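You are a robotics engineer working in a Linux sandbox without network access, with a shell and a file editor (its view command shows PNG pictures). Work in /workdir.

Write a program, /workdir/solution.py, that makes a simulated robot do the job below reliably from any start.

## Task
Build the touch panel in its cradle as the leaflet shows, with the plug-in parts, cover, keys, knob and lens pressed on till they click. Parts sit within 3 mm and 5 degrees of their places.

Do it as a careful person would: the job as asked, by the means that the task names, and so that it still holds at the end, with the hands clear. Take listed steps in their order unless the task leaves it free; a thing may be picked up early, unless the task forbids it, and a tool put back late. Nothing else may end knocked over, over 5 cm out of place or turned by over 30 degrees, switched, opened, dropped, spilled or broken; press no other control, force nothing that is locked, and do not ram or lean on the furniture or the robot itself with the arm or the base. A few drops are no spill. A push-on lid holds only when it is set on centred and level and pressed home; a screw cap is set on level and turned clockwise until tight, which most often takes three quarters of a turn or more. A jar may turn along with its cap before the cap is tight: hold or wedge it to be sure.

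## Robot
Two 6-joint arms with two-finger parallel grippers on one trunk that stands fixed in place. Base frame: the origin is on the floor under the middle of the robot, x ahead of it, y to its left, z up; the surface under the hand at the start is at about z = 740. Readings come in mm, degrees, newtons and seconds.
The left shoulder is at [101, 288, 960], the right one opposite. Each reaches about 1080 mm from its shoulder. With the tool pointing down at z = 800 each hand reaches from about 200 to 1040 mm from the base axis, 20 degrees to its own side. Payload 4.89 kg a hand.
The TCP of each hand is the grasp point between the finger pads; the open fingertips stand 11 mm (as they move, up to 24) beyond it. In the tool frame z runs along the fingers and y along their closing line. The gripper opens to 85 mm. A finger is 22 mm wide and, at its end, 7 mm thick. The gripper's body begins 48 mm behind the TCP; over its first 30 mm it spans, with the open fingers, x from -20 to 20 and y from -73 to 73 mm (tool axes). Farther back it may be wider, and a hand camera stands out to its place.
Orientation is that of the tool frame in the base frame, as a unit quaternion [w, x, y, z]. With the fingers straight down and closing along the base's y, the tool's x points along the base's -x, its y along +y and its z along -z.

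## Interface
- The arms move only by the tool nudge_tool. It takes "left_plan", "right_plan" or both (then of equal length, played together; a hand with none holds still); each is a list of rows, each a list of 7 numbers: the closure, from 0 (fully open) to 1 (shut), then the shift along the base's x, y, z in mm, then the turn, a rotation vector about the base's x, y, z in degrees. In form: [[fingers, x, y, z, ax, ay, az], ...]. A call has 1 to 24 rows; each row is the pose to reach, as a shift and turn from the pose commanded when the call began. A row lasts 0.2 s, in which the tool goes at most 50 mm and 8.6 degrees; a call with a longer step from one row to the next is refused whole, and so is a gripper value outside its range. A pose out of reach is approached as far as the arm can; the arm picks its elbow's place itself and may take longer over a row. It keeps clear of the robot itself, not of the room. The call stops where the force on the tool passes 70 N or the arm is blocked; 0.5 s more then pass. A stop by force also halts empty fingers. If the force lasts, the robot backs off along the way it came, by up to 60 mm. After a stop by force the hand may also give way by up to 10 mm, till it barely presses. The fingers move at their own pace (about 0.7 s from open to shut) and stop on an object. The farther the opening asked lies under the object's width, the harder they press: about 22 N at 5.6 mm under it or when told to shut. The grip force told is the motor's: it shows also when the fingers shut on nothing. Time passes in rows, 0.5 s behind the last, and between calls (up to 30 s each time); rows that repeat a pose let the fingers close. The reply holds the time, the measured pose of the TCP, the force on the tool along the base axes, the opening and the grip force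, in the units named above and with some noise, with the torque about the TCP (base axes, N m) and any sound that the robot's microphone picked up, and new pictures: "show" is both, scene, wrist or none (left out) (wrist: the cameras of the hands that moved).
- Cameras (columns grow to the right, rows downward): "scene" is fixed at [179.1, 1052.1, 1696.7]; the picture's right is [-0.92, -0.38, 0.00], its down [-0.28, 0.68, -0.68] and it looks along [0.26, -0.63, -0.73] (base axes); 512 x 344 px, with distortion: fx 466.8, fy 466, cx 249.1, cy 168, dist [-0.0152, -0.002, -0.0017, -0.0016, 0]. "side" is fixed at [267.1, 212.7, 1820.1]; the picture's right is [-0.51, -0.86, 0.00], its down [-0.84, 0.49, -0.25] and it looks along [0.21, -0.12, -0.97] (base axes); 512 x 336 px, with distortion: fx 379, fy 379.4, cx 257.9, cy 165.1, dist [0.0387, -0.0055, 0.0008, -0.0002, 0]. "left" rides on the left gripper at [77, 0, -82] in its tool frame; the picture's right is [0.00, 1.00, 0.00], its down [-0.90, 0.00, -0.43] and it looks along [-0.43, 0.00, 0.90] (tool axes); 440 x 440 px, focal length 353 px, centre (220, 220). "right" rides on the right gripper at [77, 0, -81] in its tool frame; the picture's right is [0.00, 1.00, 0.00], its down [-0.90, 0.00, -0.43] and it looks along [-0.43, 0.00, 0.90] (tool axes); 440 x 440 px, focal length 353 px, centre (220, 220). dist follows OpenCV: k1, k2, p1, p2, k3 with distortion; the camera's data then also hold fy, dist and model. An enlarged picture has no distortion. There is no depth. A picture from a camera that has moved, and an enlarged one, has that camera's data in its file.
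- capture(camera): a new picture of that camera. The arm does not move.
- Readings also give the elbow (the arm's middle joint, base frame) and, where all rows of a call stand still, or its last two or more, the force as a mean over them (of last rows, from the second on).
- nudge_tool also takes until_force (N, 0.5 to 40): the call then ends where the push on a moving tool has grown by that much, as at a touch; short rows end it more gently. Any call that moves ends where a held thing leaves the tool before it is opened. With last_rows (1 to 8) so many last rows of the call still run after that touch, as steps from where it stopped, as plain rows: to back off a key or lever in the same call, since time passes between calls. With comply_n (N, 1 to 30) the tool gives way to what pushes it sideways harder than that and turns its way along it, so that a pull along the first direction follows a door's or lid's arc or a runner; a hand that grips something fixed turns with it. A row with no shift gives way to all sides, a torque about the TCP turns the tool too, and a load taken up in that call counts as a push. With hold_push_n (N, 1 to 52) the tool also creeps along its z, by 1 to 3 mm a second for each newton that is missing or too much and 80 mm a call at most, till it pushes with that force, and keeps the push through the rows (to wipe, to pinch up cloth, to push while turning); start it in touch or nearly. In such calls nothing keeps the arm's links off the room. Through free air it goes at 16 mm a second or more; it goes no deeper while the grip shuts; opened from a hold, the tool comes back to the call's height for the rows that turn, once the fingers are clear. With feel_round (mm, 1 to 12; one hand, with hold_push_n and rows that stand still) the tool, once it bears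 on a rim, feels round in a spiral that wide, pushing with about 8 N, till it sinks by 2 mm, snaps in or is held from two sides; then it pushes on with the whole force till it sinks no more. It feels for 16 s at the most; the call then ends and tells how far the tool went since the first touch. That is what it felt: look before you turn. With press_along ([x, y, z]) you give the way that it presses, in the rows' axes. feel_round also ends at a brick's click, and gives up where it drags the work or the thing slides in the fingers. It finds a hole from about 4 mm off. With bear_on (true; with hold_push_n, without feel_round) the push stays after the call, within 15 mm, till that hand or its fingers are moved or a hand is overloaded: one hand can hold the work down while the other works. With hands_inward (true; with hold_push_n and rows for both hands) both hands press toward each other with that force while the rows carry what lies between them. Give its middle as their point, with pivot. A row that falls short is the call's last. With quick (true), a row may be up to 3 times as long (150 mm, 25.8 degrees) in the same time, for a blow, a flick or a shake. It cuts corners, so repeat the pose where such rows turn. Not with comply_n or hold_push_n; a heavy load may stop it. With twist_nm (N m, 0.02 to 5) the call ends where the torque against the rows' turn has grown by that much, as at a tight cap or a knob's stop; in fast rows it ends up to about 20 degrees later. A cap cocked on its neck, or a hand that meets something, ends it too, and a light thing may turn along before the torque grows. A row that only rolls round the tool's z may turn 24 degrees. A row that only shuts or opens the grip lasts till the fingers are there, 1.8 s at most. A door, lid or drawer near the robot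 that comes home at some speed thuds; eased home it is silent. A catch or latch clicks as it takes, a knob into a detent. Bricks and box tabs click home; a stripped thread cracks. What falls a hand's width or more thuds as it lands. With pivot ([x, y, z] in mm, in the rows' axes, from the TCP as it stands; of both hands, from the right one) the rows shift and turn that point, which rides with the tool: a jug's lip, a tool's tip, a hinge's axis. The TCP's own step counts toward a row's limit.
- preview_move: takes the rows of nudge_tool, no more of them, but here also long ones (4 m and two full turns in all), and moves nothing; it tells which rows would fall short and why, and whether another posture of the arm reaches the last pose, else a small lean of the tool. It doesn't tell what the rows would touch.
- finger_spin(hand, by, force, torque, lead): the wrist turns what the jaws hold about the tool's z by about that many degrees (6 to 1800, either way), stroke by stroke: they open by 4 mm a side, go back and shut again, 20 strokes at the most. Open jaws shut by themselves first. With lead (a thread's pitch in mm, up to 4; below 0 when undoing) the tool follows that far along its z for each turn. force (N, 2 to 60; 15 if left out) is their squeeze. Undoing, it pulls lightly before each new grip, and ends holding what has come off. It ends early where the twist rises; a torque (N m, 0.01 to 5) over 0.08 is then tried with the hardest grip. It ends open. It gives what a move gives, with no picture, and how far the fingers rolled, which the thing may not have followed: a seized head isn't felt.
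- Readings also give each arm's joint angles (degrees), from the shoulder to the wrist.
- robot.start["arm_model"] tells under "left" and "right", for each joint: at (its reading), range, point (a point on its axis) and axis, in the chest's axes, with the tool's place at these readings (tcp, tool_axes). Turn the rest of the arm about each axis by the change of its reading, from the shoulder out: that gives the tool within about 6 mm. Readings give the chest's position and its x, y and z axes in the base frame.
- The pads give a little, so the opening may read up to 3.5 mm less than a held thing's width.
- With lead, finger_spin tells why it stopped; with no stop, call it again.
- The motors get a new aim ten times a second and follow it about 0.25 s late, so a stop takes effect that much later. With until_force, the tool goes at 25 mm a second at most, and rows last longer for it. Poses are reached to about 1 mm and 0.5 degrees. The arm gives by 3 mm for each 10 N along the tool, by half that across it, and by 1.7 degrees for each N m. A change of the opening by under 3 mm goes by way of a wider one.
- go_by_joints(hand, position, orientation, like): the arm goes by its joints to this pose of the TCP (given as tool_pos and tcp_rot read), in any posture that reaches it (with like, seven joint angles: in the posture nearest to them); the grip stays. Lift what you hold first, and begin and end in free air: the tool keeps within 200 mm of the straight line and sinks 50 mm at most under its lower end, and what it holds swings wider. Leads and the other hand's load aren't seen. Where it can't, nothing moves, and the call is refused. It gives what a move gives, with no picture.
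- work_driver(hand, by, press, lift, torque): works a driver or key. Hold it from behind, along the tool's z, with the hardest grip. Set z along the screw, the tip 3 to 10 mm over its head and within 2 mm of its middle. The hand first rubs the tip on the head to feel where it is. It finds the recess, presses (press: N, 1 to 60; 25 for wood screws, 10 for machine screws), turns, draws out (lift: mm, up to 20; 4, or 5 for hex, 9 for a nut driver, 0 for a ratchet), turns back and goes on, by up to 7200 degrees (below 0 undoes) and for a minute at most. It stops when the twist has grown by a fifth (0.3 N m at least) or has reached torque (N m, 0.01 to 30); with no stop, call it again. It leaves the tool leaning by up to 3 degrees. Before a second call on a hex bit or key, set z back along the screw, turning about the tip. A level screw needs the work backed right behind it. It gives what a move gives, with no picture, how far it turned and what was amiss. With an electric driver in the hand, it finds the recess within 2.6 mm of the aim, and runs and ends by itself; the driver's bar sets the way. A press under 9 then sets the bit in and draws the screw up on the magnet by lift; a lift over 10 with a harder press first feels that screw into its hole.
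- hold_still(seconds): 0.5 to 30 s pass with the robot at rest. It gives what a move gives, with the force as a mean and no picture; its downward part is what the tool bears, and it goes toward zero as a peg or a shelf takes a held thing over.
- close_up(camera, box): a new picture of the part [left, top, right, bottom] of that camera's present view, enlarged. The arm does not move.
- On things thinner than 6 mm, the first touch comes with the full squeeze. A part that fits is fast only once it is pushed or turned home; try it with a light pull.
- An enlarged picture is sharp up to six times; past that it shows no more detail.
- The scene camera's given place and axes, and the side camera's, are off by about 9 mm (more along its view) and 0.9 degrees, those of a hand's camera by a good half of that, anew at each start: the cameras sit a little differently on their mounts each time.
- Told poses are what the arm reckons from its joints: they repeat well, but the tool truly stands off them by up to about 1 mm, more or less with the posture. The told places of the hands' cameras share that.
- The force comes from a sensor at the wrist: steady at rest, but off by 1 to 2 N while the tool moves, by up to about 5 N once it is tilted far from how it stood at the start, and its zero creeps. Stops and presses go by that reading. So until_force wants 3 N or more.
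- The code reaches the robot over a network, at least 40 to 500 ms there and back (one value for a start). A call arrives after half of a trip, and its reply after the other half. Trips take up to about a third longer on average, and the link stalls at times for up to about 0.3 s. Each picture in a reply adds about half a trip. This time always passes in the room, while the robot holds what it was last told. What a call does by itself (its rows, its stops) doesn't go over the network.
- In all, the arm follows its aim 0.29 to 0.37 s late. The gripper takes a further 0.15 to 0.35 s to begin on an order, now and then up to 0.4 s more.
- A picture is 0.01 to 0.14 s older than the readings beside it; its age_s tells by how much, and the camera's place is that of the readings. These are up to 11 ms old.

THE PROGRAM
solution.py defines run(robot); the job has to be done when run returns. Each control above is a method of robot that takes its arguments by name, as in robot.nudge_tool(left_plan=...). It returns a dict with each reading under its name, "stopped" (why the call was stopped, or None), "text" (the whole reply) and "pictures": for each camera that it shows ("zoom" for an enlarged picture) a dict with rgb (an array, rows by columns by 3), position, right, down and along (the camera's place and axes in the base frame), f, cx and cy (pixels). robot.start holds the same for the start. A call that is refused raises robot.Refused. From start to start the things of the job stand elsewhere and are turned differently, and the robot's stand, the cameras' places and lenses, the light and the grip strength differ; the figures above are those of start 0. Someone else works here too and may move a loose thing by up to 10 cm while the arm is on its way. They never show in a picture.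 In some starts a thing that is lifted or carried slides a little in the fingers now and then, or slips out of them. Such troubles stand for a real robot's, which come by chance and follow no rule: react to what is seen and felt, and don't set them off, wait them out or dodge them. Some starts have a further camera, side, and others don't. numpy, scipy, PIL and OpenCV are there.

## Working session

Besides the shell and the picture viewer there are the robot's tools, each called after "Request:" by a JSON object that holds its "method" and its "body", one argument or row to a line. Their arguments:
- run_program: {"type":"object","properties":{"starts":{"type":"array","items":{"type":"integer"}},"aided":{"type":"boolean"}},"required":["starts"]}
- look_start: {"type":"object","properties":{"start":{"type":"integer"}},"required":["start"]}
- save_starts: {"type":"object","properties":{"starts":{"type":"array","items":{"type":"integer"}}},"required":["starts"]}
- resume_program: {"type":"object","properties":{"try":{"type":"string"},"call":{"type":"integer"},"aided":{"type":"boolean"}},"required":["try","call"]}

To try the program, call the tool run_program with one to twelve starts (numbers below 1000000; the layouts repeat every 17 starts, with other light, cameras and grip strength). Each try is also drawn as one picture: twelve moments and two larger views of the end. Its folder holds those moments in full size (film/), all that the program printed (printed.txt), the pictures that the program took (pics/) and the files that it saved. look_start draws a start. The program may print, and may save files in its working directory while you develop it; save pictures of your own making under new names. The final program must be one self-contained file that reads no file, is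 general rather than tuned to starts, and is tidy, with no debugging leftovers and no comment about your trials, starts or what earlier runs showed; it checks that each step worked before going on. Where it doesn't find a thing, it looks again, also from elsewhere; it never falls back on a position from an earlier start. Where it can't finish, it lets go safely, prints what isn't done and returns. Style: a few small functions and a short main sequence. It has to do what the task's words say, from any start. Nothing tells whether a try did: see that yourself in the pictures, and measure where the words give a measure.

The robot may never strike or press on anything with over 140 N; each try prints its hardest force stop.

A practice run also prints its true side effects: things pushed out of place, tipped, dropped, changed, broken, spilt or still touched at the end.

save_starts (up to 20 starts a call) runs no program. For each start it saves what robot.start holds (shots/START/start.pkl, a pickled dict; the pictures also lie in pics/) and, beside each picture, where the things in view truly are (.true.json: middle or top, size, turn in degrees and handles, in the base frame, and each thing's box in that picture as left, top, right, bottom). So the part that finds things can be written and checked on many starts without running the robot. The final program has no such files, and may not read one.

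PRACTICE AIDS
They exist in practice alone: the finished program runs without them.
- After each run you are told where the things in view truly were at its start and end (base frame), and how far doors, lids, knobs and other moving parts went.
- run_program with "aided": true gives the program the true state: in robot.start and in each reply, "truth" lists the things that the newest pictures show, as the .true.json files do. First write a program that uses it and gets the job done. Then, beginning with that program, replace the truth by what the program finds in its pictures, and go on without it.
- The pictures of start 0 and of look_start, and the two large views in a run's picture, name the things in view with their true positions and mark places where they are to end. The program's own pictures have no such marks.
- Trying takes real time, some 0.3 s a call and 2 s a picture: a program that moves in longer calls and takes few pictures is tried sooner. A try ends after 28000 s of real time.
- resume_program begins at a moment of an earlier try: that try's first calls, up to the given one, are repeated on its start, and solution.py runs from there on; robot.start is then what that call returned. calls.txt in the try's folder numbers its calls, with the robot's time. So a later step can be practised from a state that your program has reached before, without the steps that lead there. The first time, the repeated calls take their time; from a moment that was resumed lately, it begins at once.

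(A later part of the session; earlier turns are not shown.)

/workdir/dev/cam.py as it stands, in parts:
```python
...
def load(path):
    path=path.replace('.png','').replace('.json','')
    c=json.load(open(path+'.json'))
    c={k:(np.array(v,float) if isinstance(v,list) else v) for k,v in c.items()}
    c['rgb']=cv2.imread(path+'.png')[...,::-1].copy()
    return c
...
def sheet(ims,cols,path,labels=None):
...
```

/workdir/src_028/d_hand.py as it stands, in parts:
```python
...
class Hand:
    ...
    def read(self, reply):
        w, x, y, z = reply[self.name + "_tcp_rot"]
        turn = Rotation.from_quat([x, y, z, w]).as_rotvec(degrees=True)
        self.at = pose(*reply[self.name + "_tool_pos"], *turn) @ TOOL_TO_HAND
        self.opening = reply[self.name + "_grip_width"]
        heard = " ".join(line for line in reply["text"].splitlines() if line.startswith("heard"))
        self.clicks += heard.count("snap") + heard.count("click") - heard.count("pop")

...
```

Request:
{"method": "run_program", "body": {
  "starts": [204,205,206,207,208,209,210,211,212,213,214,215]
}}

```text
start 204: the program ran to its end; ended at 1270 s after 736 calls; force stops 0; side effects: none; picture: runs/028_start204/film.png
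truly, at the start (base frame, mm): back shell middle [631.0, 321.0, 761.0], turned -94.0 degrees; circuit board middle [440.0, 458.0, 747.0], turned -168.0 degrees; spacer middle [660.0, 136.0, 751.0], turned -57.0 degrees; spacer middle [408.0, 201.0, 751.0], turned 101.0 degrees; spacer middle [526.0, 268.0, 751.0], turned 121.0 degrees; spacer middle [351.0, 249.0, 751.0], turned 116.0 degrees; display carrier middle [503.0, -107.0, 746.0], turned 89.0 degrees; display module middle [673.0, 490.0, 748.0], turned -12.0 degrees; cover glass middle [565.0, -329.0, 748.0], turned 32.0 degrees; relay middle [333.0, 429.0, 748.0], turned 86.0 degrees; relay middle [454.0, 268.0, 748.0], turned 173.0 degrees; terminal block middle [342.0, -185.0, 748.0], turned 98.0 degrees; buzzer middle [508.0, 331.0, 747.0], turned -95.0 degrees; front cover middle [644.0, -150.0, 768.0], turned -89.0 degrees; green key cap middle [404.0, 47.0, 748.0], turned -8.0 degrees; yellow key cap middle [475.0, -226.0, 748.0], turned -93.0 degrees
truly, at the end (base frame, mm): back shell middle [560.0, 100.0, 771.0], turned -90.0 degrees; circuit board middle [560.0, 99.0, 767.0], turned -90.0 degrees; spacer middle [602.0, 171.0, 773.0], turned -13.0 degrees; spacer middle [518.0, 28.0, 773.0], turned 86.0 degrees; spacer middle [602.0, 28.0, 773.0], turned 135.0 degrees; display carrier middle [560.0, 100.0, 790.0], turned -90.0 degrees; display module middle [574.0, 112.0, 790.0], turned -90.0 degrees; cover glass middle [574.0, 112.0, 795.0], turned 90.0 degrees; relay middle [541.0, 143.0, 770.0], turned -90.0 degrees; relay middle [579.0, 143.0, 770.0], turned -90.0 degrees; terminal block middle [541.0, 53.0, 770.0], turned 90.0 degrees; buzzer middle [579.0, 53.0, 769.0], turned -96.0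 degrees; front cover middle [560.0, 100.0, 786.0], turned -90.0 degrees; green key cap middle [527.0, 154.0, 804.0], turned -90.0 degrees; yellow key cap middle [527.0, 124.0, 804.0], turned 0.0 degrees; blue key cap middle [527.0, 94.0, 804.0], turned -90.0 degrees
The touch panel is built.

start 205: the program ran to its end; ended at 698 s after 398 calls; force stops 0; side effects: none; picture: runs/028_start205/film.png
truly, at the start (base frame, mm): back shell middle [703.0, 249.0, 761.0], turned -113.0 degrees; circuit board middle [515.0, 222.0, 747.0], turned -83.0 degrees; spacer middle [590.0, -242.0, 751.0], turned -37.0 degrees; spacer middle [455.0, 12.0, 751.0], turned -98.0 degrees; spacer middle [722.0, 95.0, 751.0], turned -63.0 degrees; spacer middle [469.0, 71.0, 751.0], turned -177.0 degrees; display carrier middle [431.0, -438.0, 746.0], turned 87.0 degrees; display module middle [641.0, 405.0, 751.0], turned -5.0 degrees; cover glass middle [726.0, -398.0, 746.0], turned -5.0 degrees; relay middle [604.0, 125.0, 748.0], turned -6.0 degrees; relay middle [409.0, 184.0, 748.0], turned 122.0 degrees; terminal block middle [541.0, -254.0, 748.0], turned 174.0 degrees; buzzer middle [480.0, -320.0, 747.0], turned 96.0 degrees; front cover middle [689.0, -222.0, 768.0], turned -79.0 degrees; green key cap middle [415.0, 37.0, 748.0], turned -179.0 degrees; yellow key cap middle [500.0, -171.0, 748.0], turned 85.0 degrees
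truly, at the end (base frame, mm): back shell middle [610.0, 0.0, 771.0], turned -90.0 degrees; circuit board middle [610.0, 0.0, 767.0], turned -90.0 degrees; spacer middle [590.0, -242.0, 751.0], turned -37.0 degrees; spacer middle [455.0, 12.0, 751.0], turned -98.0 degrees; spacer middle [722.0, 95.0, 751.0], turned -63.0 degrees; spacer middle [469.0, 71.0, 751.0], turned -177.0 degrees; display carrier middle [431.0, -438.0, 746.0], turned 87.0 degrees; display module middle [641.0, 405.0, 751.0], turned -5.0 degrees; cover glass middle [726.0, -398.0, 746.0], turned -5.0 degrees; relay middle [604.0, 125.0, 748.0], turned -6.0 degrees; relay middle [409.0, 184.0, 748.0], turned 122.0 degrees; terminal block middle [541.0, -254.0, 748.0], turned 174.0 degrees; buzzer middle [480.0, -320.0, 747.0], turned 96.0 degrees; front cover middle [689.0, -222.0, 768.0], turned -79.0 degrees; green key cap middle [415.0, 37.0, 748.0], turned -179.0 degrees; yellow key cap middle [500.0, -171.0, 748.0], turned 85.0 degrees
Stopped at the buzzer: it isn't in sight. Not done: buzzer, terminal block, relay, relay, spacer, spacer, spacer, spacer, display carrier, display module, cover glass, front cover, green key cap, yellow key cap, blue key cap, red key cap, lens, knob.

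start 206: the program ran to its end; ended at 1215 s after 633 calls; force stops 0; side effects: none; picture: runs/028_start206/film.png
truly, at the start (base frame, mm): back shell middle [759.0, 278.0, 761.0], turned 92.0 degrees; circuit board middle [585.0, 271.0, 747.0], turned 79.0 degrees; spacer middle [581.0, 406.0, 751.0], turned 9.0 degrees; spacer middle [674.0, 190.0, 751.0], turned 166.0 degrees; spacer middle [787.0, 22.0, 751.0], turned 98.0 degrees; spacer middle [572.0, 126.0, 751.0], turned -64.0 degrees; display carrier middle [582.0, -224.0, 746.0], turned -95.0 degrees; display module middle [727.0, 447.0, 751.0], turned -6.0 degrees; cover glass middle [689.0, -348.0, 749.0], turned -1.0 degrees; relay middle [734.0, -80.0, 748.0], turned 173.0 degrees; relay middle [620.0, -91.0, 748.0], turned 14.0 degrees; terminal block middle [774.0, -60.0, 748.0], turned 124.0 degrees; buzzer middle [543.0, -14.0, 747.0], turned -134.0 degrees; front cover middle [731.0, -209.0, 768.0], turned -97.0 degrees; green key cap middle [477.0, 8.0, 748.0], turned 130.0 degrees; yellow key cap middle [441.0, -245.0, 748.0], turned 119.0 degrees
truly, at the end (base frame, mm): back shell middle [660.0, 50.0, 771.0], turned 90.0 degrees; circuit board middle [661.0, 50.0, 767.0], turned -90.0 degrees; spacer middle [703.0, 122.0, 773.0], turned 10.0 degrees; spacer middle [619.0, 122.0, 773.0], turned -134.0 degrees; spacer middle [618.0, -22.0, 773.0], turned 98.0 degrees; spacer middle [703.0, -22.0, 773.0], turned -79.0 degrees; display carrier middle [661.0, 50.0, 790.0], turned -90.0 degrees; display module middle [675.0, 62.0, 790.0], turned -90.0 degrees; cover glass middle [675.0, 62.0, 795.0], turned 90.0 degrees; relay middle [680.0, 94.0, 770.0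], turned -89.0 degrees; relay middle [642.0, 94.0, 770.0], turned -90.0 degrees; terminal block middle [642.0, 4.0, 770.0], turned -90.0 degrees; buzzer middle [680.0, 4.0, 769.0], turned -89.0 degrees; front cover middle [660.0, 50.0, 786.0], turned -90.0 degrees; green key cap middle [627.0, 104.0, 804.0], turned 90.0 degrees; yellow key cap middle [627.0, 74.0, 804.0], turned 90.0 degrees
The touch panel is built.

start 207: the program ran to its end; ended at 1498 s after 755 calls; force stops 0; side effects: none; picture: runs/028_start207/film.png
truly, at the start (base frame, mm): back shell middle [603.0, 231.0, 761.0], turned -102.0 degrees; circuit board middle [444.0, 253.0, 747.0], turned -87.0 degrees; spacer middle [637.0, 22.0, 751.0], turned -20.0 degrees; spacer middle [397.0, 24.0, 751.0], turned -1.0 degrees; spacer middle [372.0, 76.0, 751.0], turned 146.0 degrees; spacer middle [278.0, -239.0, 751.0], turned 146.0 degrees; display carrier middle [435.0, -236.0, 746.0], turned -95.0 degrees; display module middle [549.0, 433.0, 748.0], turned 0.0 degrees; cover glass middle [478.0, -437.0, 746.0], turned -12.0 degrees; relay middle [450.0, 447.0, 748.0], turned 51.0 degrees; relay middle [361.0, -44.0, 748.0], turned -118.0 degrees; terminal block middle [297.0, 66.0, 748.0], turned -120.0 degrees; buzzer middle [377.0, -126.0, 747.0], turned -135.0 degrees; front cover middle [578.0, -247.0, 768.0], turned 81.0 degrees; green key cap middle [687.0, -451.0, 748.0], turned 127.0 degrees; yellow key cap middle [330.0, -395.0, 748.0], turned -91.0 degrees
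truly, at the end (base frame, mm): back shell middle [510.0, 0.0, 771.0], turned -90.0 degrees; circuit board middle [510.0, 0.0, 767.0], turned -90.0 degrees; spacer middle [552.0, -72.0, 773.0], turned 41.0 degrees; spacer middle [552.0, 72.0, 773.0], turned 15.0 degrees; spacer middle [469.0, -72.0, 773.0], turned 130.0 degrees; spacer middle [469.0, 72.0, 773.0], turned 147.0 degrees; display carrier middle [511.0, 0.0, 790.0], turned -90.0 degrees; display module middle [524.0, 12.0, 790.0], turned -90.0 degrees; cover glass middle [525.0, 12.0, 795.0], turned 90.0 degrees; relay middle [491.0, 44.0, 770.0], turned 90.0 degrees; relay middle [529.0, 44.0, 770.0], turned -90.0 degrees; terminal block middle [491.0, -46.0, 770.0], turned -90.0 degrees; buzzer middle [529.0, -46.0, 769.0], turned -63.0 degrees; front cover middle [510.0, 0.0, 786.0], turned -90.0 degrees; green key cap middle [477.0, 54.0, 804.0], turned -180.0 degrees; yellow key cap middle [477.0, 24.0, 804.0], turned 90.0 degrees
The touch panel is built.

start 208: the program ran to its end; ended at 1126 s after 665 calls; force stops 0; side effects: none; picture: runs/028_start208/film.png
truly, at the start (base frame, mm): back shell middle [573.0, 318.0, 761.0], turned -90.0 degrees; circuit board middle [401.0, 355.0, 747.0], turned -109.0 degrees; spacer middle [568.0, 2.0, 751.0], turned -78.0 degrees; spacer middle [622.0, 42.0, 751.0], turned -130.0 degrees; spacer middle [468.0, 241.0, 751.0], turned -75.0 degrees; spacer middle [581.0, 43.0, 751.0], turned -31.0 degrees; display carrier middle [380.0, -135.0, 746.0], turned -90.0 degrees; display module middle [613.0, 475.0, 743.0], turned -21.0 degrees; cover glass middle [546.0, -308.0, 748.0], turned 1.0 degrees; relay middle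 [325.0, 215.0, 748.0], turned -28.0 degrees; relay middle [295.0, 137.0, 748.0], turned 51.0 degrees; terminal block middle [251.0, 120.0, 748.0], turned -132.0 degrees; buzzer middle [573.0, 93.0, 747.0], turned 160.0 degrees; front cover middle [508.0, -157.0, 768.0], turned -96.0 degrees; green key cap middle [213.0, -32.0, 748.0], turned 41.0 degrees; yellow key cap middle [314.0, -26.0, 748.0], turned -56.0 degrees
truly, at the end (base frame, mm): back shell middle [460.0, 100.0, 771.0], turned -90.0 degrees; circuit board middle [460.0, 100.0, 767.0], turned -90.0 degrees; spacer middle [419.0, 172.0, 773.0], turned -18.0 degrees; spacer middle [502.0, 28.0, 773.0], turned -101.0 degrees; spacer middle [418.0, 28.0, 773.0], turned -16.0 degrees; spacer middle [502.0, 172.0, 773.0], turned -62.0 degrees; display carrier middle [461.0, 100.0, 790.0], turned -90.0 degrees; display module middle [475.0, 112.0, 790.0], turned -90.0 degrees; cover glass middle [475.0, 112.0, 795.0], turned 90.0 degrees; relay middle [479.0, 144.0, 770.0], turned -89.0 degrees; relay middle [441.0, 144.0, 770.0], turned 90.0 degrees; terminal block middle [441.0, 54.0, 770.0], turned -90.0 degrees; buzzer middle [479.0, 54.0, 769.0], turned 145.0 degrees; front cover middle [460.0, 100.0, 786.0], turned -90.0 degrees; green key cap middle [427.0, 154.0, 804.0], turned 90.0 degrees; yellow key cap middle [427.0, 124.0, 804.0], turned -90.0 degrees
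The touch panel is built.

start 209: the program ran to its end; ended at 986 s after 642 calls; force stops 0; side effects: none; picture: runs/028_start209/film.png
truly, at the start (base frame, mm): back shell middle [760.0, 283.0, 761.0], turned -95.0 degrees; circuit board middle [630.0, 285.0, 747.0], turned -90.0 degrees; spacer middle [538.0, 121.0, 751.0], turned -84.0 degrees; spacer middle [496.0, 212.0, 751.0], turned 27.0 degrees; spacer middle [507.0, 345.0, 751.0], turned 147.0 degrees; spacer middle [668.0, -311.0, 751.0], turned 130.0 degrees; display carrier middle [616.0, -159.0, 746.0], turned -91.0 degrees; display module middle [747.0, 443.0, 751.0], turned -6.0 degrees; cover glass middle [745.0, -388.0, 747.0], turned 24.0 degrees; relay middle [474.0, -103.0, 748.0], turned 117.0 degrees; relay middle [531.0, 44.0, 748.0], turned 95.0 degrees; terminal block middle [838.0, 153.0, 748.0], turned -148.0 degrees; buzzer middle [535.0, 218.0, 747.0], turned 144.0 degrees; front cover middle [846.0, -251.0, 768.0], turned -178.0 degrees; green key cap middle [543.0, 169.0, 748.0], turned -173.0 degrees; yellow key cap middle [507.0, -305.0, 748.0], turned -103.0 degrees
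truly, at the end (base frame, mm): back shell middle [710.0, 50.0, 771.0], turned -90.0 degrees; circuit board middle [710.0, 49.0, 767.0], turned -90.0 degrees; spacer middle [753.0, 122.0, 773.0], turned -84.0 degrees; spacer middle [668.0, -22.0, 773.0], turned 14.0 degrees; spacer middle [669.0, 122.0, 773.0], turned 103.0 degrees; spacer middle [753.0, -22.0, 773.0], turned 66.0 degrees; display carrier middle [711.0, 50.0, 790.0], turned -90.0 degrees; display module middle [724.0, 62.0, 790.0], turned -90.0 degrees; cover glass middle [725.0, 62.0, 795.0], turned 90.0 degrees; relay middle [729.0, 93.0, 770.0], turned -90.0 degrees; relay middle [691.0, 93.0, 770.0], turned 90.0 degrees; terminal block middle [691.0, 3.0, 770.0], turned 90.0 degrees; buzzer middle [729.0, 3.0, 769.0], turned 144.0 degrees; front cover middle [710.0, 50.0, 786.0], turned -90.0 degrees; green key cap middle [677.0, 104.0, 804.0], turned -180.0 degrees; yellow key cap middle [677.0, 74.0, 804.0], turned -90.0 degrees
The touch panel is built.

start 210: the program ran to its end; ended at 1252 s after 788 calls; force stops 0; side effects: none; picture: runs/028_start210/film.png
truly, at the start (base frame, mm): back shell middle [723.0, 271.0, 761.0], turned -86.0 degrees; circuit board middle [558.0, 284.0, 747.0], turned -111.0 degrees; spacer middle [428.0, -35.0, 751.0], turned 85.0 degrees; spacer middle [506.0, 134.0, 751.0], turned 76.0 degrees; spacer middle [486.0, -75.0, 751.0], turned -28.0 degrees; spacer middle [730.0, -69.0, 751.0], turned -131.0 degrees; display carrier middle [530.0, -185.0, 746.0], turned -90.0 degrees; display module middle [644.0, 452.0, 751.0], turned 9.0 degrees; cover glass middle [605.0, -380.0, 747.0], turned 10.0 degrees; relay middle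 [455.0, 80.0, 748.0], turned 56.0 degrees; relay middle [464.0, 419.0, 748.0], turned -138.0 degrees; terminal block middle [442.0, 156.0, 748.0], turned 170.0 degrees; buzzer middle [417.0, 26.0, 747.0], turned 27.0 degrees; front cover middle [670.0, -185.0, 768.0], turned -90.0 degrees; green key cap middle [513.0, -322.0, 748.0], turned -85.0 degrees; yellow key cap middle [392.0, -279.0, 748.0], turned -166.0 degrees
truly, at the end (base frame, mm): back shell middle [610.0, 50.0, 771.0], turned -90.0 degrees; circuit board middle [611.0, 50.0, 767.0], turned -90.0 degrees; spacer middle [568.0, -21.0, 773.0], turned 66.0 degrees; spacer middle [652.0, 122.0, 773.0], turned 75.0 degrees; spacer middle [568.0, 123.0, 773.0], turned 32.0 degrees; spacer middle [652.0, -22.0, 773.0], turned -132.0 degrees; display carrier middle [611.0, 51.0, 790.0], turned -90.0 degrees; display module middle [625.0, 63.0, 790.0], turned -90.0 degrees; cover glass middle [624.0, 62.0, 795.0], turned 90.0 degrees; relay middle [630.0, 94.0, 770.0], turned 90.0 degrees; relay middle [592.0, 94.0, 770.0], turned -90.0 degrees; terminal block middle [591.0, 4.0, 770.0], turned 90.0 degrees; buzzer middle [629.0, 4.0, 769.0], turned 87.0 degrees; front cover middle [610.0, 50.0, 786.0], turned -90.0 degrees; green key cap middle [577.0, 104.0, 804.0], turned -90.0 degrees; yellow key cap middle [577.0, 74.0, 804.0], turned 180.0 degrees
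The touch panel is built.

start 211: the program ran to its end; ended at 1304 s after 633 calls; force stops 0; side effects: none; picture: runs/028_start211/film.png
truly, at the start (base frame, mm): back shell middle [615.0, 361.0, 761.0], turned -93.0 degrees; circuit board middle [474.0, 373.0, 747.0], turned 84.0 degrees; spacer middle [392.0, 80.0, 751.0], turned 139.0 degrees; spacer middle [683.0, 160.0, 751.0], turned -88.0 degrees; spacer middle [450.0, -244.0, 751.0], turned -100.0 degrees; spacer middle [704.0, -56.0, 751.0], turned -129.0 degrees; display carrier middle [476.0, -132.0, 746.0], turned -87.0 degrees; display module middle [591.0, 505.0, 751.0], turned 1.0 degrees; cover glass middle [612.0, -308.0, 749.0], turned -1.0 degrees; relay middle [443.0, 530.0, 748.0], turned 165.0 degrees; relay middle [582.0, 236.0, 748.0], turned -9.0 degrees; terminal block middle [344.0, 272.0, 748.0], turned 114.0 degrees; buzzer middle [681.0, 114.0, 747.0], turned -33.0 degrees; front cover middle [620.0, -135.0, 768.0], turned -90.0 degrees; green key cap middle [390.0, -6.0, 748.0], turned -31.0 degrees; yellow key cap middle [545.0, -18.0, 748.0], turned -83.0 degrees
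truly, at the end (base frame, mm): back shell middle [560.0, 100.0, 771.0], turned -90.0 degrees; circuit board middle [560.0, 100.0, 767.0], turned -90.0 degrees; spacer middle [602.0, 172.0, 773.0], turned -131.0 degrees; spacer middle [602.0, 28.0, 773.0], turned -133.0 degrees; spacer middle [518.0, 172.0, 773.0], turned -69.0 degrees; spacer middle [518.0, 28.0, 773.0], turned -158.0 degrees; display carrier middle [560.0, 100.0, 790.0], turned -90.0 degrees; display module middle [574.0, 112.0, 790.0], turned -90.0 degrees; cover glass middle [575.0, 112.0, 795.0], turned 90.0 degrees; relay middle [579.0, 144.0, 770.0], turned -90.0 degrees; terminal block middle [541.0, 54.0, 770.0], turned -90.0 degrees; buzzer middle [579.0, 54.0, 769.0], turned 42.0 degrees; front cover middle [560.0, 100.0, 786.0], turned -90.0 degrees; green key cap middle [527.0, 154.0, 804.0], turned -90.0 degrees; yellow key cap middle [527.0, 124.0, 804.0], turned -90.0 degrees; blue key cap middle [527.0, 94.0, 804.0], turned 90.0 degrees
The touch panel is built.

start 212: the program ran to its end; ended at 1126 s after 717 calls; force stops 0; side effects: none; picture: runs/028_start212/film.png
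truly, at the start (base frame, mm): back shell middle [627.0, 366.0, 761.0], turned -89.0 degrees; circuit board middle [470.0, 487.0, 747.0], turned -54.0 degrees; spacer middle [370.0, -44.0, 751.0], turned 108.0 degrees; spacer middle [741.0, 220.0, 751.0], turned 139.0 degrees; spacer middle [478.0, 145.0, 751.0], turned 8.0 degrees; spacer middle [762.0, 123.0, 751.0], turned 145.0 degrees; display carrier middle [551.0, -98.0, 746.0], turned -78.0 degrees; display module middle [658.0, 598.0, 743.0], turned -10.0 degrees; cover glass middle [569.0, -254.0, 747.0], turned -17.0 degrees; relay middle [447.0, 140.0, 748.0], turned 79.0 degrees; relay middle [401.0, 232.0, 748.0], turned -128.0 degrees; terminal block middle [603.0, 18.0, 748.0], turned 173.0 degrees; buzzer middle [499.0, 99.0, 747.0], turned 75.0 degrees; front cover middle [712.0, -92.0, 768.0], turned -100.0 degrees; green key cap middle [453.0, 73.0, 748.0], turned -162.0 degrees; yellow key cap middle [478.0, -255.0, 748.0], turned -148.0 degrees
truly, at the end (base frame, mm): back shell middle [610.0, 150.0, 771.0], turned -90.0 degrees; circuit board middle [611.0, 149.0, 767.0], turned -90.0 degrees; spacer middle [568.0, 77.0, 773.0], turned 110.0 degrees; spacer middle [653.0, 78.0, 773.0], turned 140.0 degrees; spacer middle [569.0, 222.0, 773.0], turned 9.0 degrees; spacer middle [653.0, 222.0, 773.0], turned 115.0 degrees; display carrier middle [610.0, 150.0, 790.0], turned -90.0 degrees; display module middle [625.0, 162.0, 790.0], turned -90.0 degrees; cover glass middle [625.0, 162.0, 795.0], turned 90.0 degrees; relay middle [592.0, 193.0, 770.0], turned 90.0 degrees; relay middle [630.0, 193.0, 770.0], turned -90.0 degrees; terminal block middle [592.0, 103.0, 770.0], turned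 90.0 degrees; buzzer middle [630.0, 103.0, 769.0], turned 45.0 degrees; front cover middle [610.0, 150.0, 786.0], turned -90.0 degrees; green key cap middle [577.0, 203.0, 804.0], turned 90.0 degrees; yellow key cap middle [577.0, 173.0, 804.0], turned -90.0 degrees
The touch panel is built.

start 213: the program ran to its end; ended at 1335 s after 729 calls; force stops 0; side effects: none; picture: runs/028_start213/film.png
truly, at the start (base frame, mm): back shell middle [672.0, 389.0, 761.0], turned -94.0 degrees; circuit board middle [536.0, 387.0, 747.0], turned -88.0 degrees; spacer middle [407.0, 284.0, 751.0], turned 148.0 degrees; spacer middle [412.0, 179.0, 751.0], turned 146.0 degrees; spacer middle [591.0, -33.0, 751.0], turned -19.0 degrees; spacer middle [461.0, 179.0, 751.0], turned -119.0 degrees; display carrier middle [518.0, -89.0, 746.0], turned -91.0 degrees; display module middle [681.0, 553.0, 751.0], turned -3.0 degrees; cover glass middle [715.0, -280.0, 746.0], turned 11.0 degrees; relay middle [453.0, 329.0, 748.0], turned -75.0 degrees; relay middle [489.0, 139.0, 748.0], turned -168.0 degrees; terminal block middle [393.0, 346.0, 748.0], turned 171.0 degrees; buzzer middle [560.0, -276.0, 747.0], turned -176.0 degrees; front cover middle [689.0, -74.0, 768.0], turned -94.0 degrees; green key cap middle [552.0, -318.0, 748.0], turned 82.0 degrees; yellow key cap middle [579.0, -216.0, 748.0], turned 103.0 degrees
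truly, at the end (base frame, mm): back shell middle [610.0, 150.0, 771.0], turned -90.0 degrees; circuit board middle [610.0, 150.0, 767.0], turned -90.0 degrees; spacer middle [567.0, 222.0, 773.0], turned -158.0 degrees; spacer middle [651.0, 222.0, 773.0], turned -4.0 degrees; spacer middle [568.0, 78.0, 773.0], turned -118.0 degrees; display carrier middle [610.0, 150.0, 790.0], turned -90.0 degrees; display module middle [623.0, 161.0, 790.0], turned -90.0 degrees; cover glass middle [623.0, 161.0, 795.0], turned 90.0 degrees; relay middle [591.0, 194.0, 770.0], turned -90.0 degrees; relay middle [629.0, 194.0, 770.0], turned 90.0 degrees; terminal block middle [591.0, 104.0, 770.0], turned 90.0 degrees; buzzer middle [629.0, 104.0, 769.0], turned -175.0 degrees; front cover middle [610.0, 150.0, 786.0], turned -90.0 degrees; green key cap middle [577.0, 204.0, 804.0], turned 90.0 degrees; yellow key cap middle [577.0, 174.0, 804.0], turned 90.0 degrees; blue key cap middle [577.0, 144.0, 804.0], turned -90.0 degrees
The touch panel is built.

start 214: the program ran to its end; ended at 1358 s after 795 calls; force stops 0; side effects: none; picture: runs/028_start214/film.png
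truly, at the start (base frame, mm): back shell middle [635.0, 434.0, 761.0], turned -87.0 degrees; circuit board middle [480.0, 459.0, 747.0], turned -84.0 degrees; spacer middle [493.0, 43.0, 751.0], turned -125.0 degrees; spacer middle [506.0, 341.0, 751.0], turned 151.0 degrees; spacer middle [385.0, 283.0, 751.0], turned 42.0 degrees; spacer middle [719.0, 182.0, 751.0], turned -63.0 degrees; display carrier middle [445.0, -184.0, 746.0], turned 75.0 degrees; display module middle [670.0, 627.0, 748.0], turned -18.0 degrees; cover glass middle [597.0, -201.0, 749.0], turned 1.0 degrees; relay middle [345.0, 392.0, 748.0], turned 50.0 degrees; relay middle [328.0, 34.0, 748.0], turned 84.0 degrees; terminal block middle [713.0, 87.0, 748.0], turned 73.0 degrees; buzzer middle [655.0, 164.0, 747.0], turned 161.0 degrees; front cover middle [617.0, -61.0, 768.0], turned -100.0 degrees; green key cap middle [433.0, 102.0, 748.0], turned 35.0 degrees; yellow key cap middle [444.0, 1.0, 748.0], turned 172.0 degrees
truly, at the end (base frame, mm): back shell middle [560.0, 200.0, 771.0], turned -90.0 degrees; circuit board middle [560.0, 200.0, 767.0], turned -91.0 degrees; spacer middle [518.0, 272.0, 773.0], turned -111.0 degrees; spacer middle [518.0, 128.0, 773.0], turned 152.0 degrees; spacer middle [602.0, 128.0, 773.0], turned 87.0 degrees; display carrier middle [560.0, 200.0, 790.0], turned -90.0 degrees; display module middle [575.0, 212.0, 790.0], turned -90.0 degrees; cover glass middle [574.0, 212.0, 795.0], turned 90.0 degrees; relay middle [542.0, 244.0, 770.0], turned -90.0 degrees; relay middle [580.0, 244.0, 770.0], turned -90.0 degrees; terminal block middle [541.0, 154.0, 770.0], turned 89.0 degrees; buzzer middle [579.0, 154.0, 769.0], turned 161.0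 degrees; front cover middle [560.0, 200.0, 786.0], turned -90.0 degrees; green key cap middle [527.0, 254.0, 804.0], turned 0.0 degrees; yellow key cap middle [527.0, 224.0, 804.0], turned 180.0 degrees; blue key cap middle [527.0, 194.0, 804.0], turned 90.0 degrees
The touch panel is built.

start 215: the program ran to its end; ended at 1378 s after 743 calls; force stops 0; side effects: none; picture: runs/028_start215/film.png
truly, at the start (base frame, mm): back shell middle [626.0, 280.0, 761.0], turned -77.0 degrees; circuit board middle [474.0, 298.0, 747.0], turned -89.0 degrees; spacer middle [416.0, 110.0, 751.0], turned -55.0 degrees; spacer middle [383.0, 94.0, 751.0], turned 123.0 degrees; spacer middle [427.0, 67.0, 751.0], turned -119.0 degrees; spacer middle [454.0, 178.0, 751.0], turned 171.0 degrees; display carrier middle [469.0, -168.0, 746.0], turned -89.0 degrees; display module middle [496.0, 450.0, 746.0], turned 3.0 degrees; cover glass middle [636.0, -371.0, 748.0], turned 6.0 degrees; relay middle [345.0, 196.0, 748.0], turned 39.0 degrees; relay middle [404.0, 459.0, 748.0], turned 137.0 degrees; terminal block middle [666.0, -74.0, 748.0], turned -40.0 degrees; buzzer middle [427.0, -41.0, 747.0], turned -73.0 degrees; front cover middle [620.0, -200.0, 768.0], turned -88.0 degrees; green key cap middle [462.0, -433.0, 748.0], turned 7.0 degrees; yellow key cap middle [429.0, 23.0, 748.0], turned -57.0 degrees
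truly, at the end (base frame, mm): back shell middle [560.0, 50.0, 771.0], turned -90.0 degrees; circuit board middle [560.0, 50.0, 767.0], turned -90.0 degrees; spacer middle [602.0, -22.0, 773.0], turned -84.0 degrees; spacer middle [518.0, -22.0, 773.0], turned 137.0 degrees; spacer middle [603.0, 122.0, 773.0], turned -118.0 degrees; spacer middle [519.0, 122.0, 773.0], turned 171.0 degrees; display carrier middle [560.0, 50.0, 790.0], turned -90.0 degrees; display module middle [574.0, 62.0, 790.0], turned -90.0 degrees; cover glass middle [574.0, 62.0, 795.0], turned 90.0 degrees; relay middle [579.0, 94.0, 770.0], turned -90.0 degrees; relay middle [541.0, 94.0, 770.0], turned 90.0 degrees; terminal block middle [541.0, 4.0, 770.0], turned -90.0 degrees; buzzer middle [579.0, 4.0, 769.0], turned -116.0 degrees; front cover middle [560.0, 50.0, 786.0], turned -90.0 degrees; green key cap middle [527.0, 104.0, 804.0], turned 90.0 degrees; yellow key cap middle [527.0, 74.0, 804.0], turned -90.0 degrees
The touch panel is built.
```

```bash
cd /workdir && ls runs/028_start205 && ls runs/028_start205/pics | wc -l && sed -n 1,3p runs/028_start205/calls.txt && cat dev/rv.py && cat src/z_dev.py && ls runs/028_start205/pics | tr '\n' ' ' | sed 's/[0-9]*_[a-z]*.json //g' | cut -c1-2500
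```

```text
calls.txt
film
film.png
pics
printed.txt
solution.py
264
1 3.7 s nudge_tool
2 5.2 s nudge_tool
3 5.3 s capture
"""offline access to the views of a run, by call number"""
import glob,sys,time,pickle,json
sys.path.insert(0,'/workdir/dev')
for f in('a_geom','b_parts','c_vision','d_hand','e_job'): exec(compile(open(f'/workdir/src/{f}.py').read(),f,'exec'))
import cam as C
np.set_printoptions(suppress=True, linewidth=200, legacy='1.25')
def log(*a): pass
def keep(**k): pass
def show(T): return f"({T[0,3]:.1f} {T[1,3]:.1f} {T[2,3]:.1f} yaw {yaw_of(T):.1f} tilt {tilt_of(T):.1f})"
KINDS={k.name:k for k in [CRADLE]+[s.kind for s in STEPS]}
class FH: pass
class Run:
    def __init__(s,name):
        s.name=name;s.dir=f'/workdir/runs/{name}';s.m=pickle.load(open(s.dir+'/meta.pkl','rb'));s.keep=s.m.pop('keep',[]);s.truth=s.m.pop('truth',{})
        fs=sorted((f for f in glob.glob(s.dir+'/pics/*.png') if '/000_' not in f),key=lambda f:int(f.split('/')[-1].split('_')[0]))
        s.ns=[n for n in s.m if n];fs=fs[len(fs)-len(s.ns):];assert len(fs)==len(s.ns),(len(fs),len(s.ns));s.f=dict(zip(s.ns,fs))
    def view(s,n):
        m=s.m[n];h=FH();h.__dict__.update(m);h.load=None;h.name=m['hand'];p=C.load(s.f[n])
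        if norm(h.mount[:3,3])<50: h.mount=inv(h.at)@camera_pose(p)@h.mount
        v=View(h,p);v.n=n;return v
    def between(s,a,b): return [n for n in s.ns if a<=n<=b]
def overlay(v,shape,T,im=None,col=(255,0,0),others=()):
    im=v.rgb.copy() if im is None else im
    for u,w in v.edges(shape,T,others)[1].round().astype(int): im[w:w+2,u:u+2]=col
    return im
if __name__=='__main__':
    ims=[];lab=[];cols=int(sys.argv[1]);size=int(sys.argv[2])
    for a in sys.argv[3:]:
        if 'start' in a: r=Run(a);continue
        lo,hi=(a.split('-')*2)[:2]
        for n in r.between(int(lo),int(hi)): ims.append(cv2.resize(r.view(n).rgb,(size,size),interpolation=cv2.INTER_AREA));lab.append(f'{r.name[9:]}:{n}')
    C.sheet(ims,cols,'/workdir/view/s.png',lab)
import time as _time, traceback as _tb, pickle as _pk
np.set_printoptions(suppress=True, linewidth=200, legacy='1.25')
_S = dict(n=0, t=0.0, views={})
_E = []
def log(*a):
    print(f"[{_S['n']} {_S['t']:.0f}s]", *a, flush=True)
    if a[0] in ('SETBACK', 'LOST', 'SECURE', 'RESULT', 'real'): _E.append(f"[{_S['n']}] " + ' '.join(map(str, a))[:90])
def show(T): return f"({T[0,3]:.1f} {T[1,3]:.1f} {T[2,3]:.1f} yaw {yaw_of(T):.1f} tilt {tilt_of(T):.1f})"
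class _Spy:
    def __init__(s, robot): s._r = robot; s.start = robot.start; s.Refused = robot.Refused; s.f = open('calls_full.txt', 'w')
    def __getattr__(s, name):
        def call(**k):
            r = getattr(s._r, name)(**k); _S['n'] += 1; _S['t'] = r.get('t', _S['t'])
            if r.get('truth'): _S['truth'] = r['truth']; _S['views'].setdefault('truth', {})[_S['n']] = r['truth']
            h = 'left' if 'left_plan' in k else 'right'
            extra = [l for l in r['text'].split('\n') if not l.startswith(('left_', 'right_', 'chest', 't:', 'left joints', 'right joints', 'stops so far'))]
            last = np.round(k[h + '_plan'][-1], 2).tolist() if h + '_plan' in k else ''
            print(_S['n'], _S['t'], name, h if last else '', len(k.get(h + '_plan', [])), last, {a: b for a, b in k.items() if 'plan' not in a}, '->', *([r.get(h + x) for x in ('_tool_pos', '_force', '_grip_width', '_gripper_force')] if 't' in r else []), extra, file=s.f, flush=True)
            for l in extra:
                if name == 'nudge_tool' and 'as much as was asked' not in l: log('   >>', l[:150])
            return r
        return call
_init = View.__init__
def _vinit(self, hand, picture):
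    _init(self, hand, picture); self.n = _S['n']
    _S['views'][_S['n']] = dict(hand=hand.name, at=hand.at, opening=hand.opening, mount=hand.mount, mat=hand.mat, cradle=hand.cradle, position=picture['position'], f=picture['f'])
View.__init__ = _vinit
def keep(**k): _S['views'].setdefault('keep', []).append(dict(n=_S['n'], **k))
_run = run
def run(robot):
    t0 = _time.time()
    try: _run(_Spy(robot))
    except Exception: print(_tb.format_exc()); log('RESULT', 'CRASH', _tb.format_exc().split('\n')[-2])
    _pk.dump(_S['views'], open('meta.pkl', 'wb'))
    log('real', round(_time.time() - t0), 'cpu', round(_time.process_time()))
    print('=' * 2000 + '\n' + '\n'.join(_E[-12:]))
000_left.png 000_right.png 000_scene.png 000_side.png 004_right.png 006_right.png 008_right.png 011_right.png 014_left.png 017_left.png 019_left.png 021_left.png 024_left.png 026_left.png 030_left.png 034_left.png 037_left.png 041_left.png 046_left.png 050_left.png 059_right.png 063_right.png 066_right.png 070_right.png 075_right.png 079_right.png 090_zoom.png 093_left.png 097_left.png 100_left.png 103_left.png 105_left.png 119_zoom.png 123_zoom.png 126_left.png 129_left.png 133_left.png 135_left.png 137_left.png 151_zoom.png 154_zoom.png 158_left.png 161_left.png 164_left.png 168_zoom.png 172_zoom.png 176_zoom.png 179_zoom.png 182_zoom.png 186_zoom.png 191_zoom.png 195_zoom.png 198_zoom.png 201_zoom.png 205_zoom.png 210_zoom.png 213_zoom.png 216_zoom.png 219_zoom.png 222_zoom.png 229_zoom.png 232_zoom.png 235_right.png 237_right.png 239_right.png 241_right.png 245_left.png 247_left.png 249_left.png 251_left.png 253_left.png 255_left.png 259_zoom.png 262_left.png 265_left.png 268_left.png 272_zoom.png 275_zoom.png 279_zoom.png 282_zoom.png 286_zoom.png 290_zoom.png 293_zoom.png 297_zoom.png 300_zoom.png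 305_zoom.png 309_zoom.png 312_zoom.png 315_zoom.png 320_zoom.png 324_zoom.png 327_zoom.png 330_right.png 332_right.png 334_right.png 336_right.png 340_left.png 342_left.png 344_left.png 346_left.png 348_left.png 350_left.png 354_zoom.png 357_zoom.png 361_zoom.png 364_zoom.png 368_right.png 371_right.png 375_right.png 380_zoom.png 384_zoom.png 387_zoom.png 390_zoom.png 395_zoom.png 399_zoom.png 402_zoom.png 405_zoom.png 408_zoom.png 414_zoom.png 417_zoom.png 420_zoom.png 423_zoom.png 425_right.png 427_right.png 429_right.png 432_right.png 435_left.png 437_left.png 439_left.png 441_left.png 443_left.png 445_left.png 
```

View /workdir/runs/028_start205/film.png

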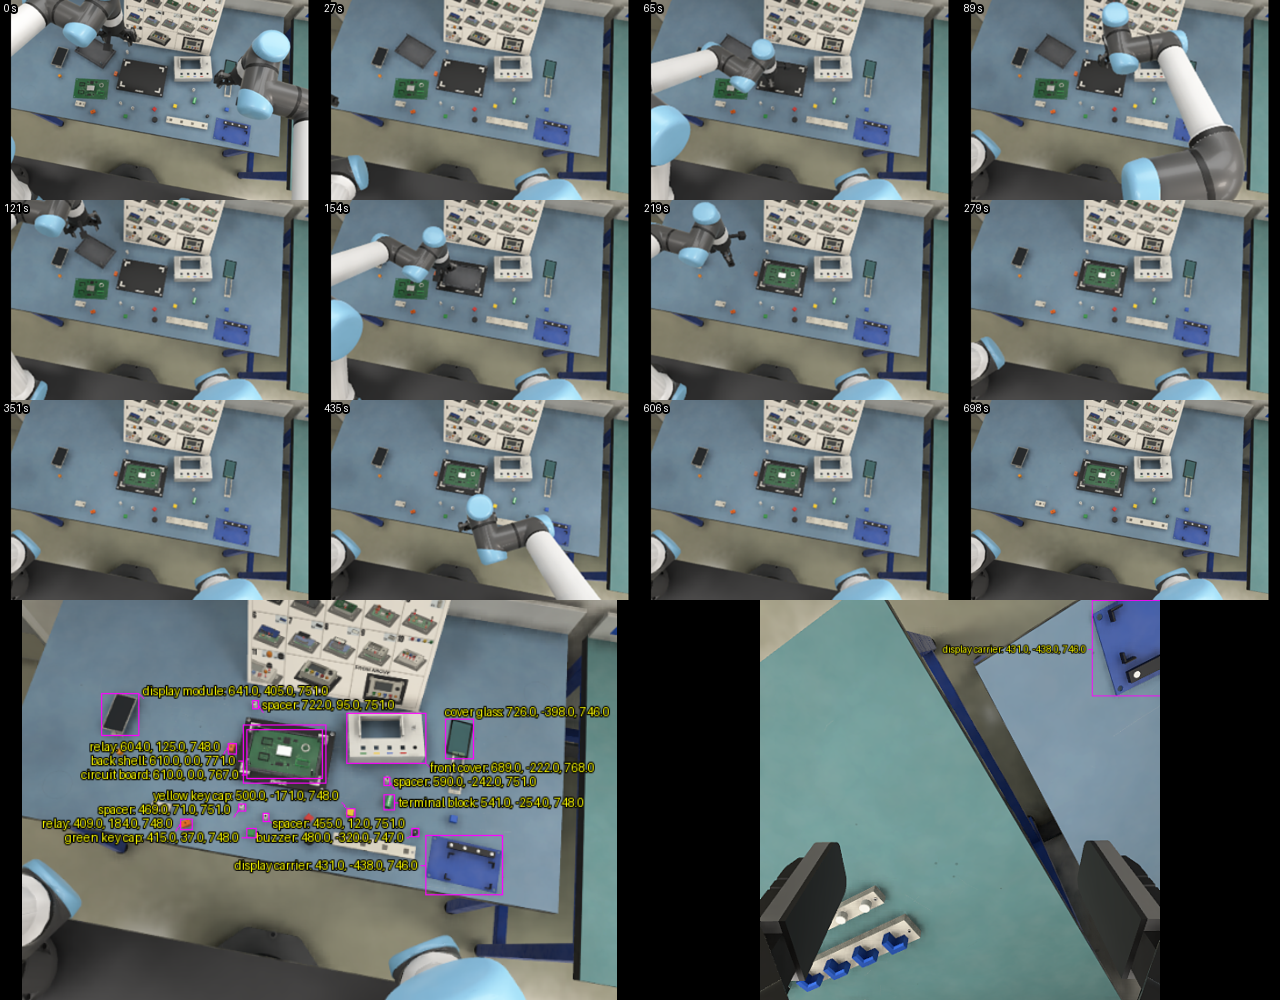

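```bash
cd /workdir && cat dev/cam.py | head -40; cat > /tmp/a.py <<'P'
exec(open('/workdir/dev/rv.py').read().split("if __name__")[0])
d='/workdir/runs/028_start205/pics/'
fs=['004','006','008','011','235','237','239','241','330','332','334','336']
C.sheet([C.load(d+f+'_right.png')['rgb'] for f in fs],4,'/workdir/view/s.png',fs)
P
python3 /tmp/a.py; cat runs/028_start205/pics/004_right.json
```

```text
import json,numpy as np,cv2
def load(path):
    path=path.replace('.png','').replace('.json','')
    c=json.load(open(path+'.json'))
    c={k:(np.array(v,float) if isinstance(v,list) else v) for k,v in c.items()}
    c['rgb']=cv2.imread(path+'.png')[...,::-1].copy()
    return c
def ray(c,u,v):
    d=c['along']+c['right']*(u-c['cx'])/c['f']+c['down']*(v-c['cy'])/c.get('fy',c['f'])
    return d/np.linalg.norm(d)
def onz(c,u,v,z):
    d=ray(c,u,v); return c['position']+d*(z-c['position'][2])/d[2]
def proj(c,P):
    d=np.asarray(P,float)-c['position']; z=d@c['along']
    return np.stack([c['cx']+c['f']*(d@c['right'])/z,c['cy']+c.get('fy',c['f'])*(d@c['down'])/z],-1)
def sheet(ims,cols,path,labels=None):
    ims=[i.copy() for i in ims]
    h=max(i.shape[0] for i in ims); w=max(i.shape[1] for i in ims)
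    out=[]
    for k,i in enumerate(ims):
        o=np.zeros((h,w,3),np.uint8); o[:i.shape[0],:i.shape[1]]=i if i.ndim==3 else i[...,None]
        if labels: cv2.putText(o,str(labels[k]),(3,14),0,0.5,(255,255,0),1,cv2.LINE_AA)
        out.append(o)
    while len(out)%cols: out.append(np.zeros((h,w,3),np.uint8))
    cv2.imwrite(path,np.vstack([np.hstack(out[r:r+cols]) for r in range(0,len(out),cols)])[...,::-1])
def ortho(c,centre,yaw,z,w,h,s):
    """top view: image right = part x (yaw), image up = part y"""
    a=np.radians(yaw);ex=np.array([np.cos(a),np.sin(a),0]);ey=np.array([-np.sin(a),np.cos(a),0])
    X,Y=np.meshgrid((np.arange(int(w*s))+.5)/s-w/2,h/2-(np.arange(int(h*s))+.5)/s)
    P=np.array([centre[0],centre[1],z])+X[...,None]*ex+Y[...,None]*ey
    uv=proj(c,P).astype(np.float32)-0.5
    return cv2.remap(c['rgb'],uv[...,0],uv[...,1],cv2.INTER_CUBIC)
def grid(im,w,h,s,step=10,o=(0,0)):
    im=im.copy()
    for x in range(-int(w/2//step)*step,int(w/2)+1,step):
        u=int(round((x+w/2)*s)); cv2.line(im,(u,0),(u,8),(255,255,0),1); cv2.putText(im,str(x+o[0]),(u-10,20),0,0.35,(255,255,0),1)
        for y in range(-int(h/2//step)*step,int(h/2)+1,step):
            v=int(round((h/2-y)*s)); cv2.circle(im,(u,v),1,(255,0,0),-1)
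    for y in range(-int(h/2//step)*step,int(h/2)+1,step):
        v=int(round((h/2-y)*s)); cv2.putText(im,str(y+o[1]),(0,v+3),0,0.35,(255,255,0),1)
{"position": [511.0, -450.3, 1140.7], "right": [-0.0007, 1.0, -0.0], "down": [0.9032, 0.0006, 0.4292], "along": [0.4292, 0.0003, -0.9032], "f": 352.7, "cx": 220.0, "cy": 220.0, "age_s": 0.041}
```

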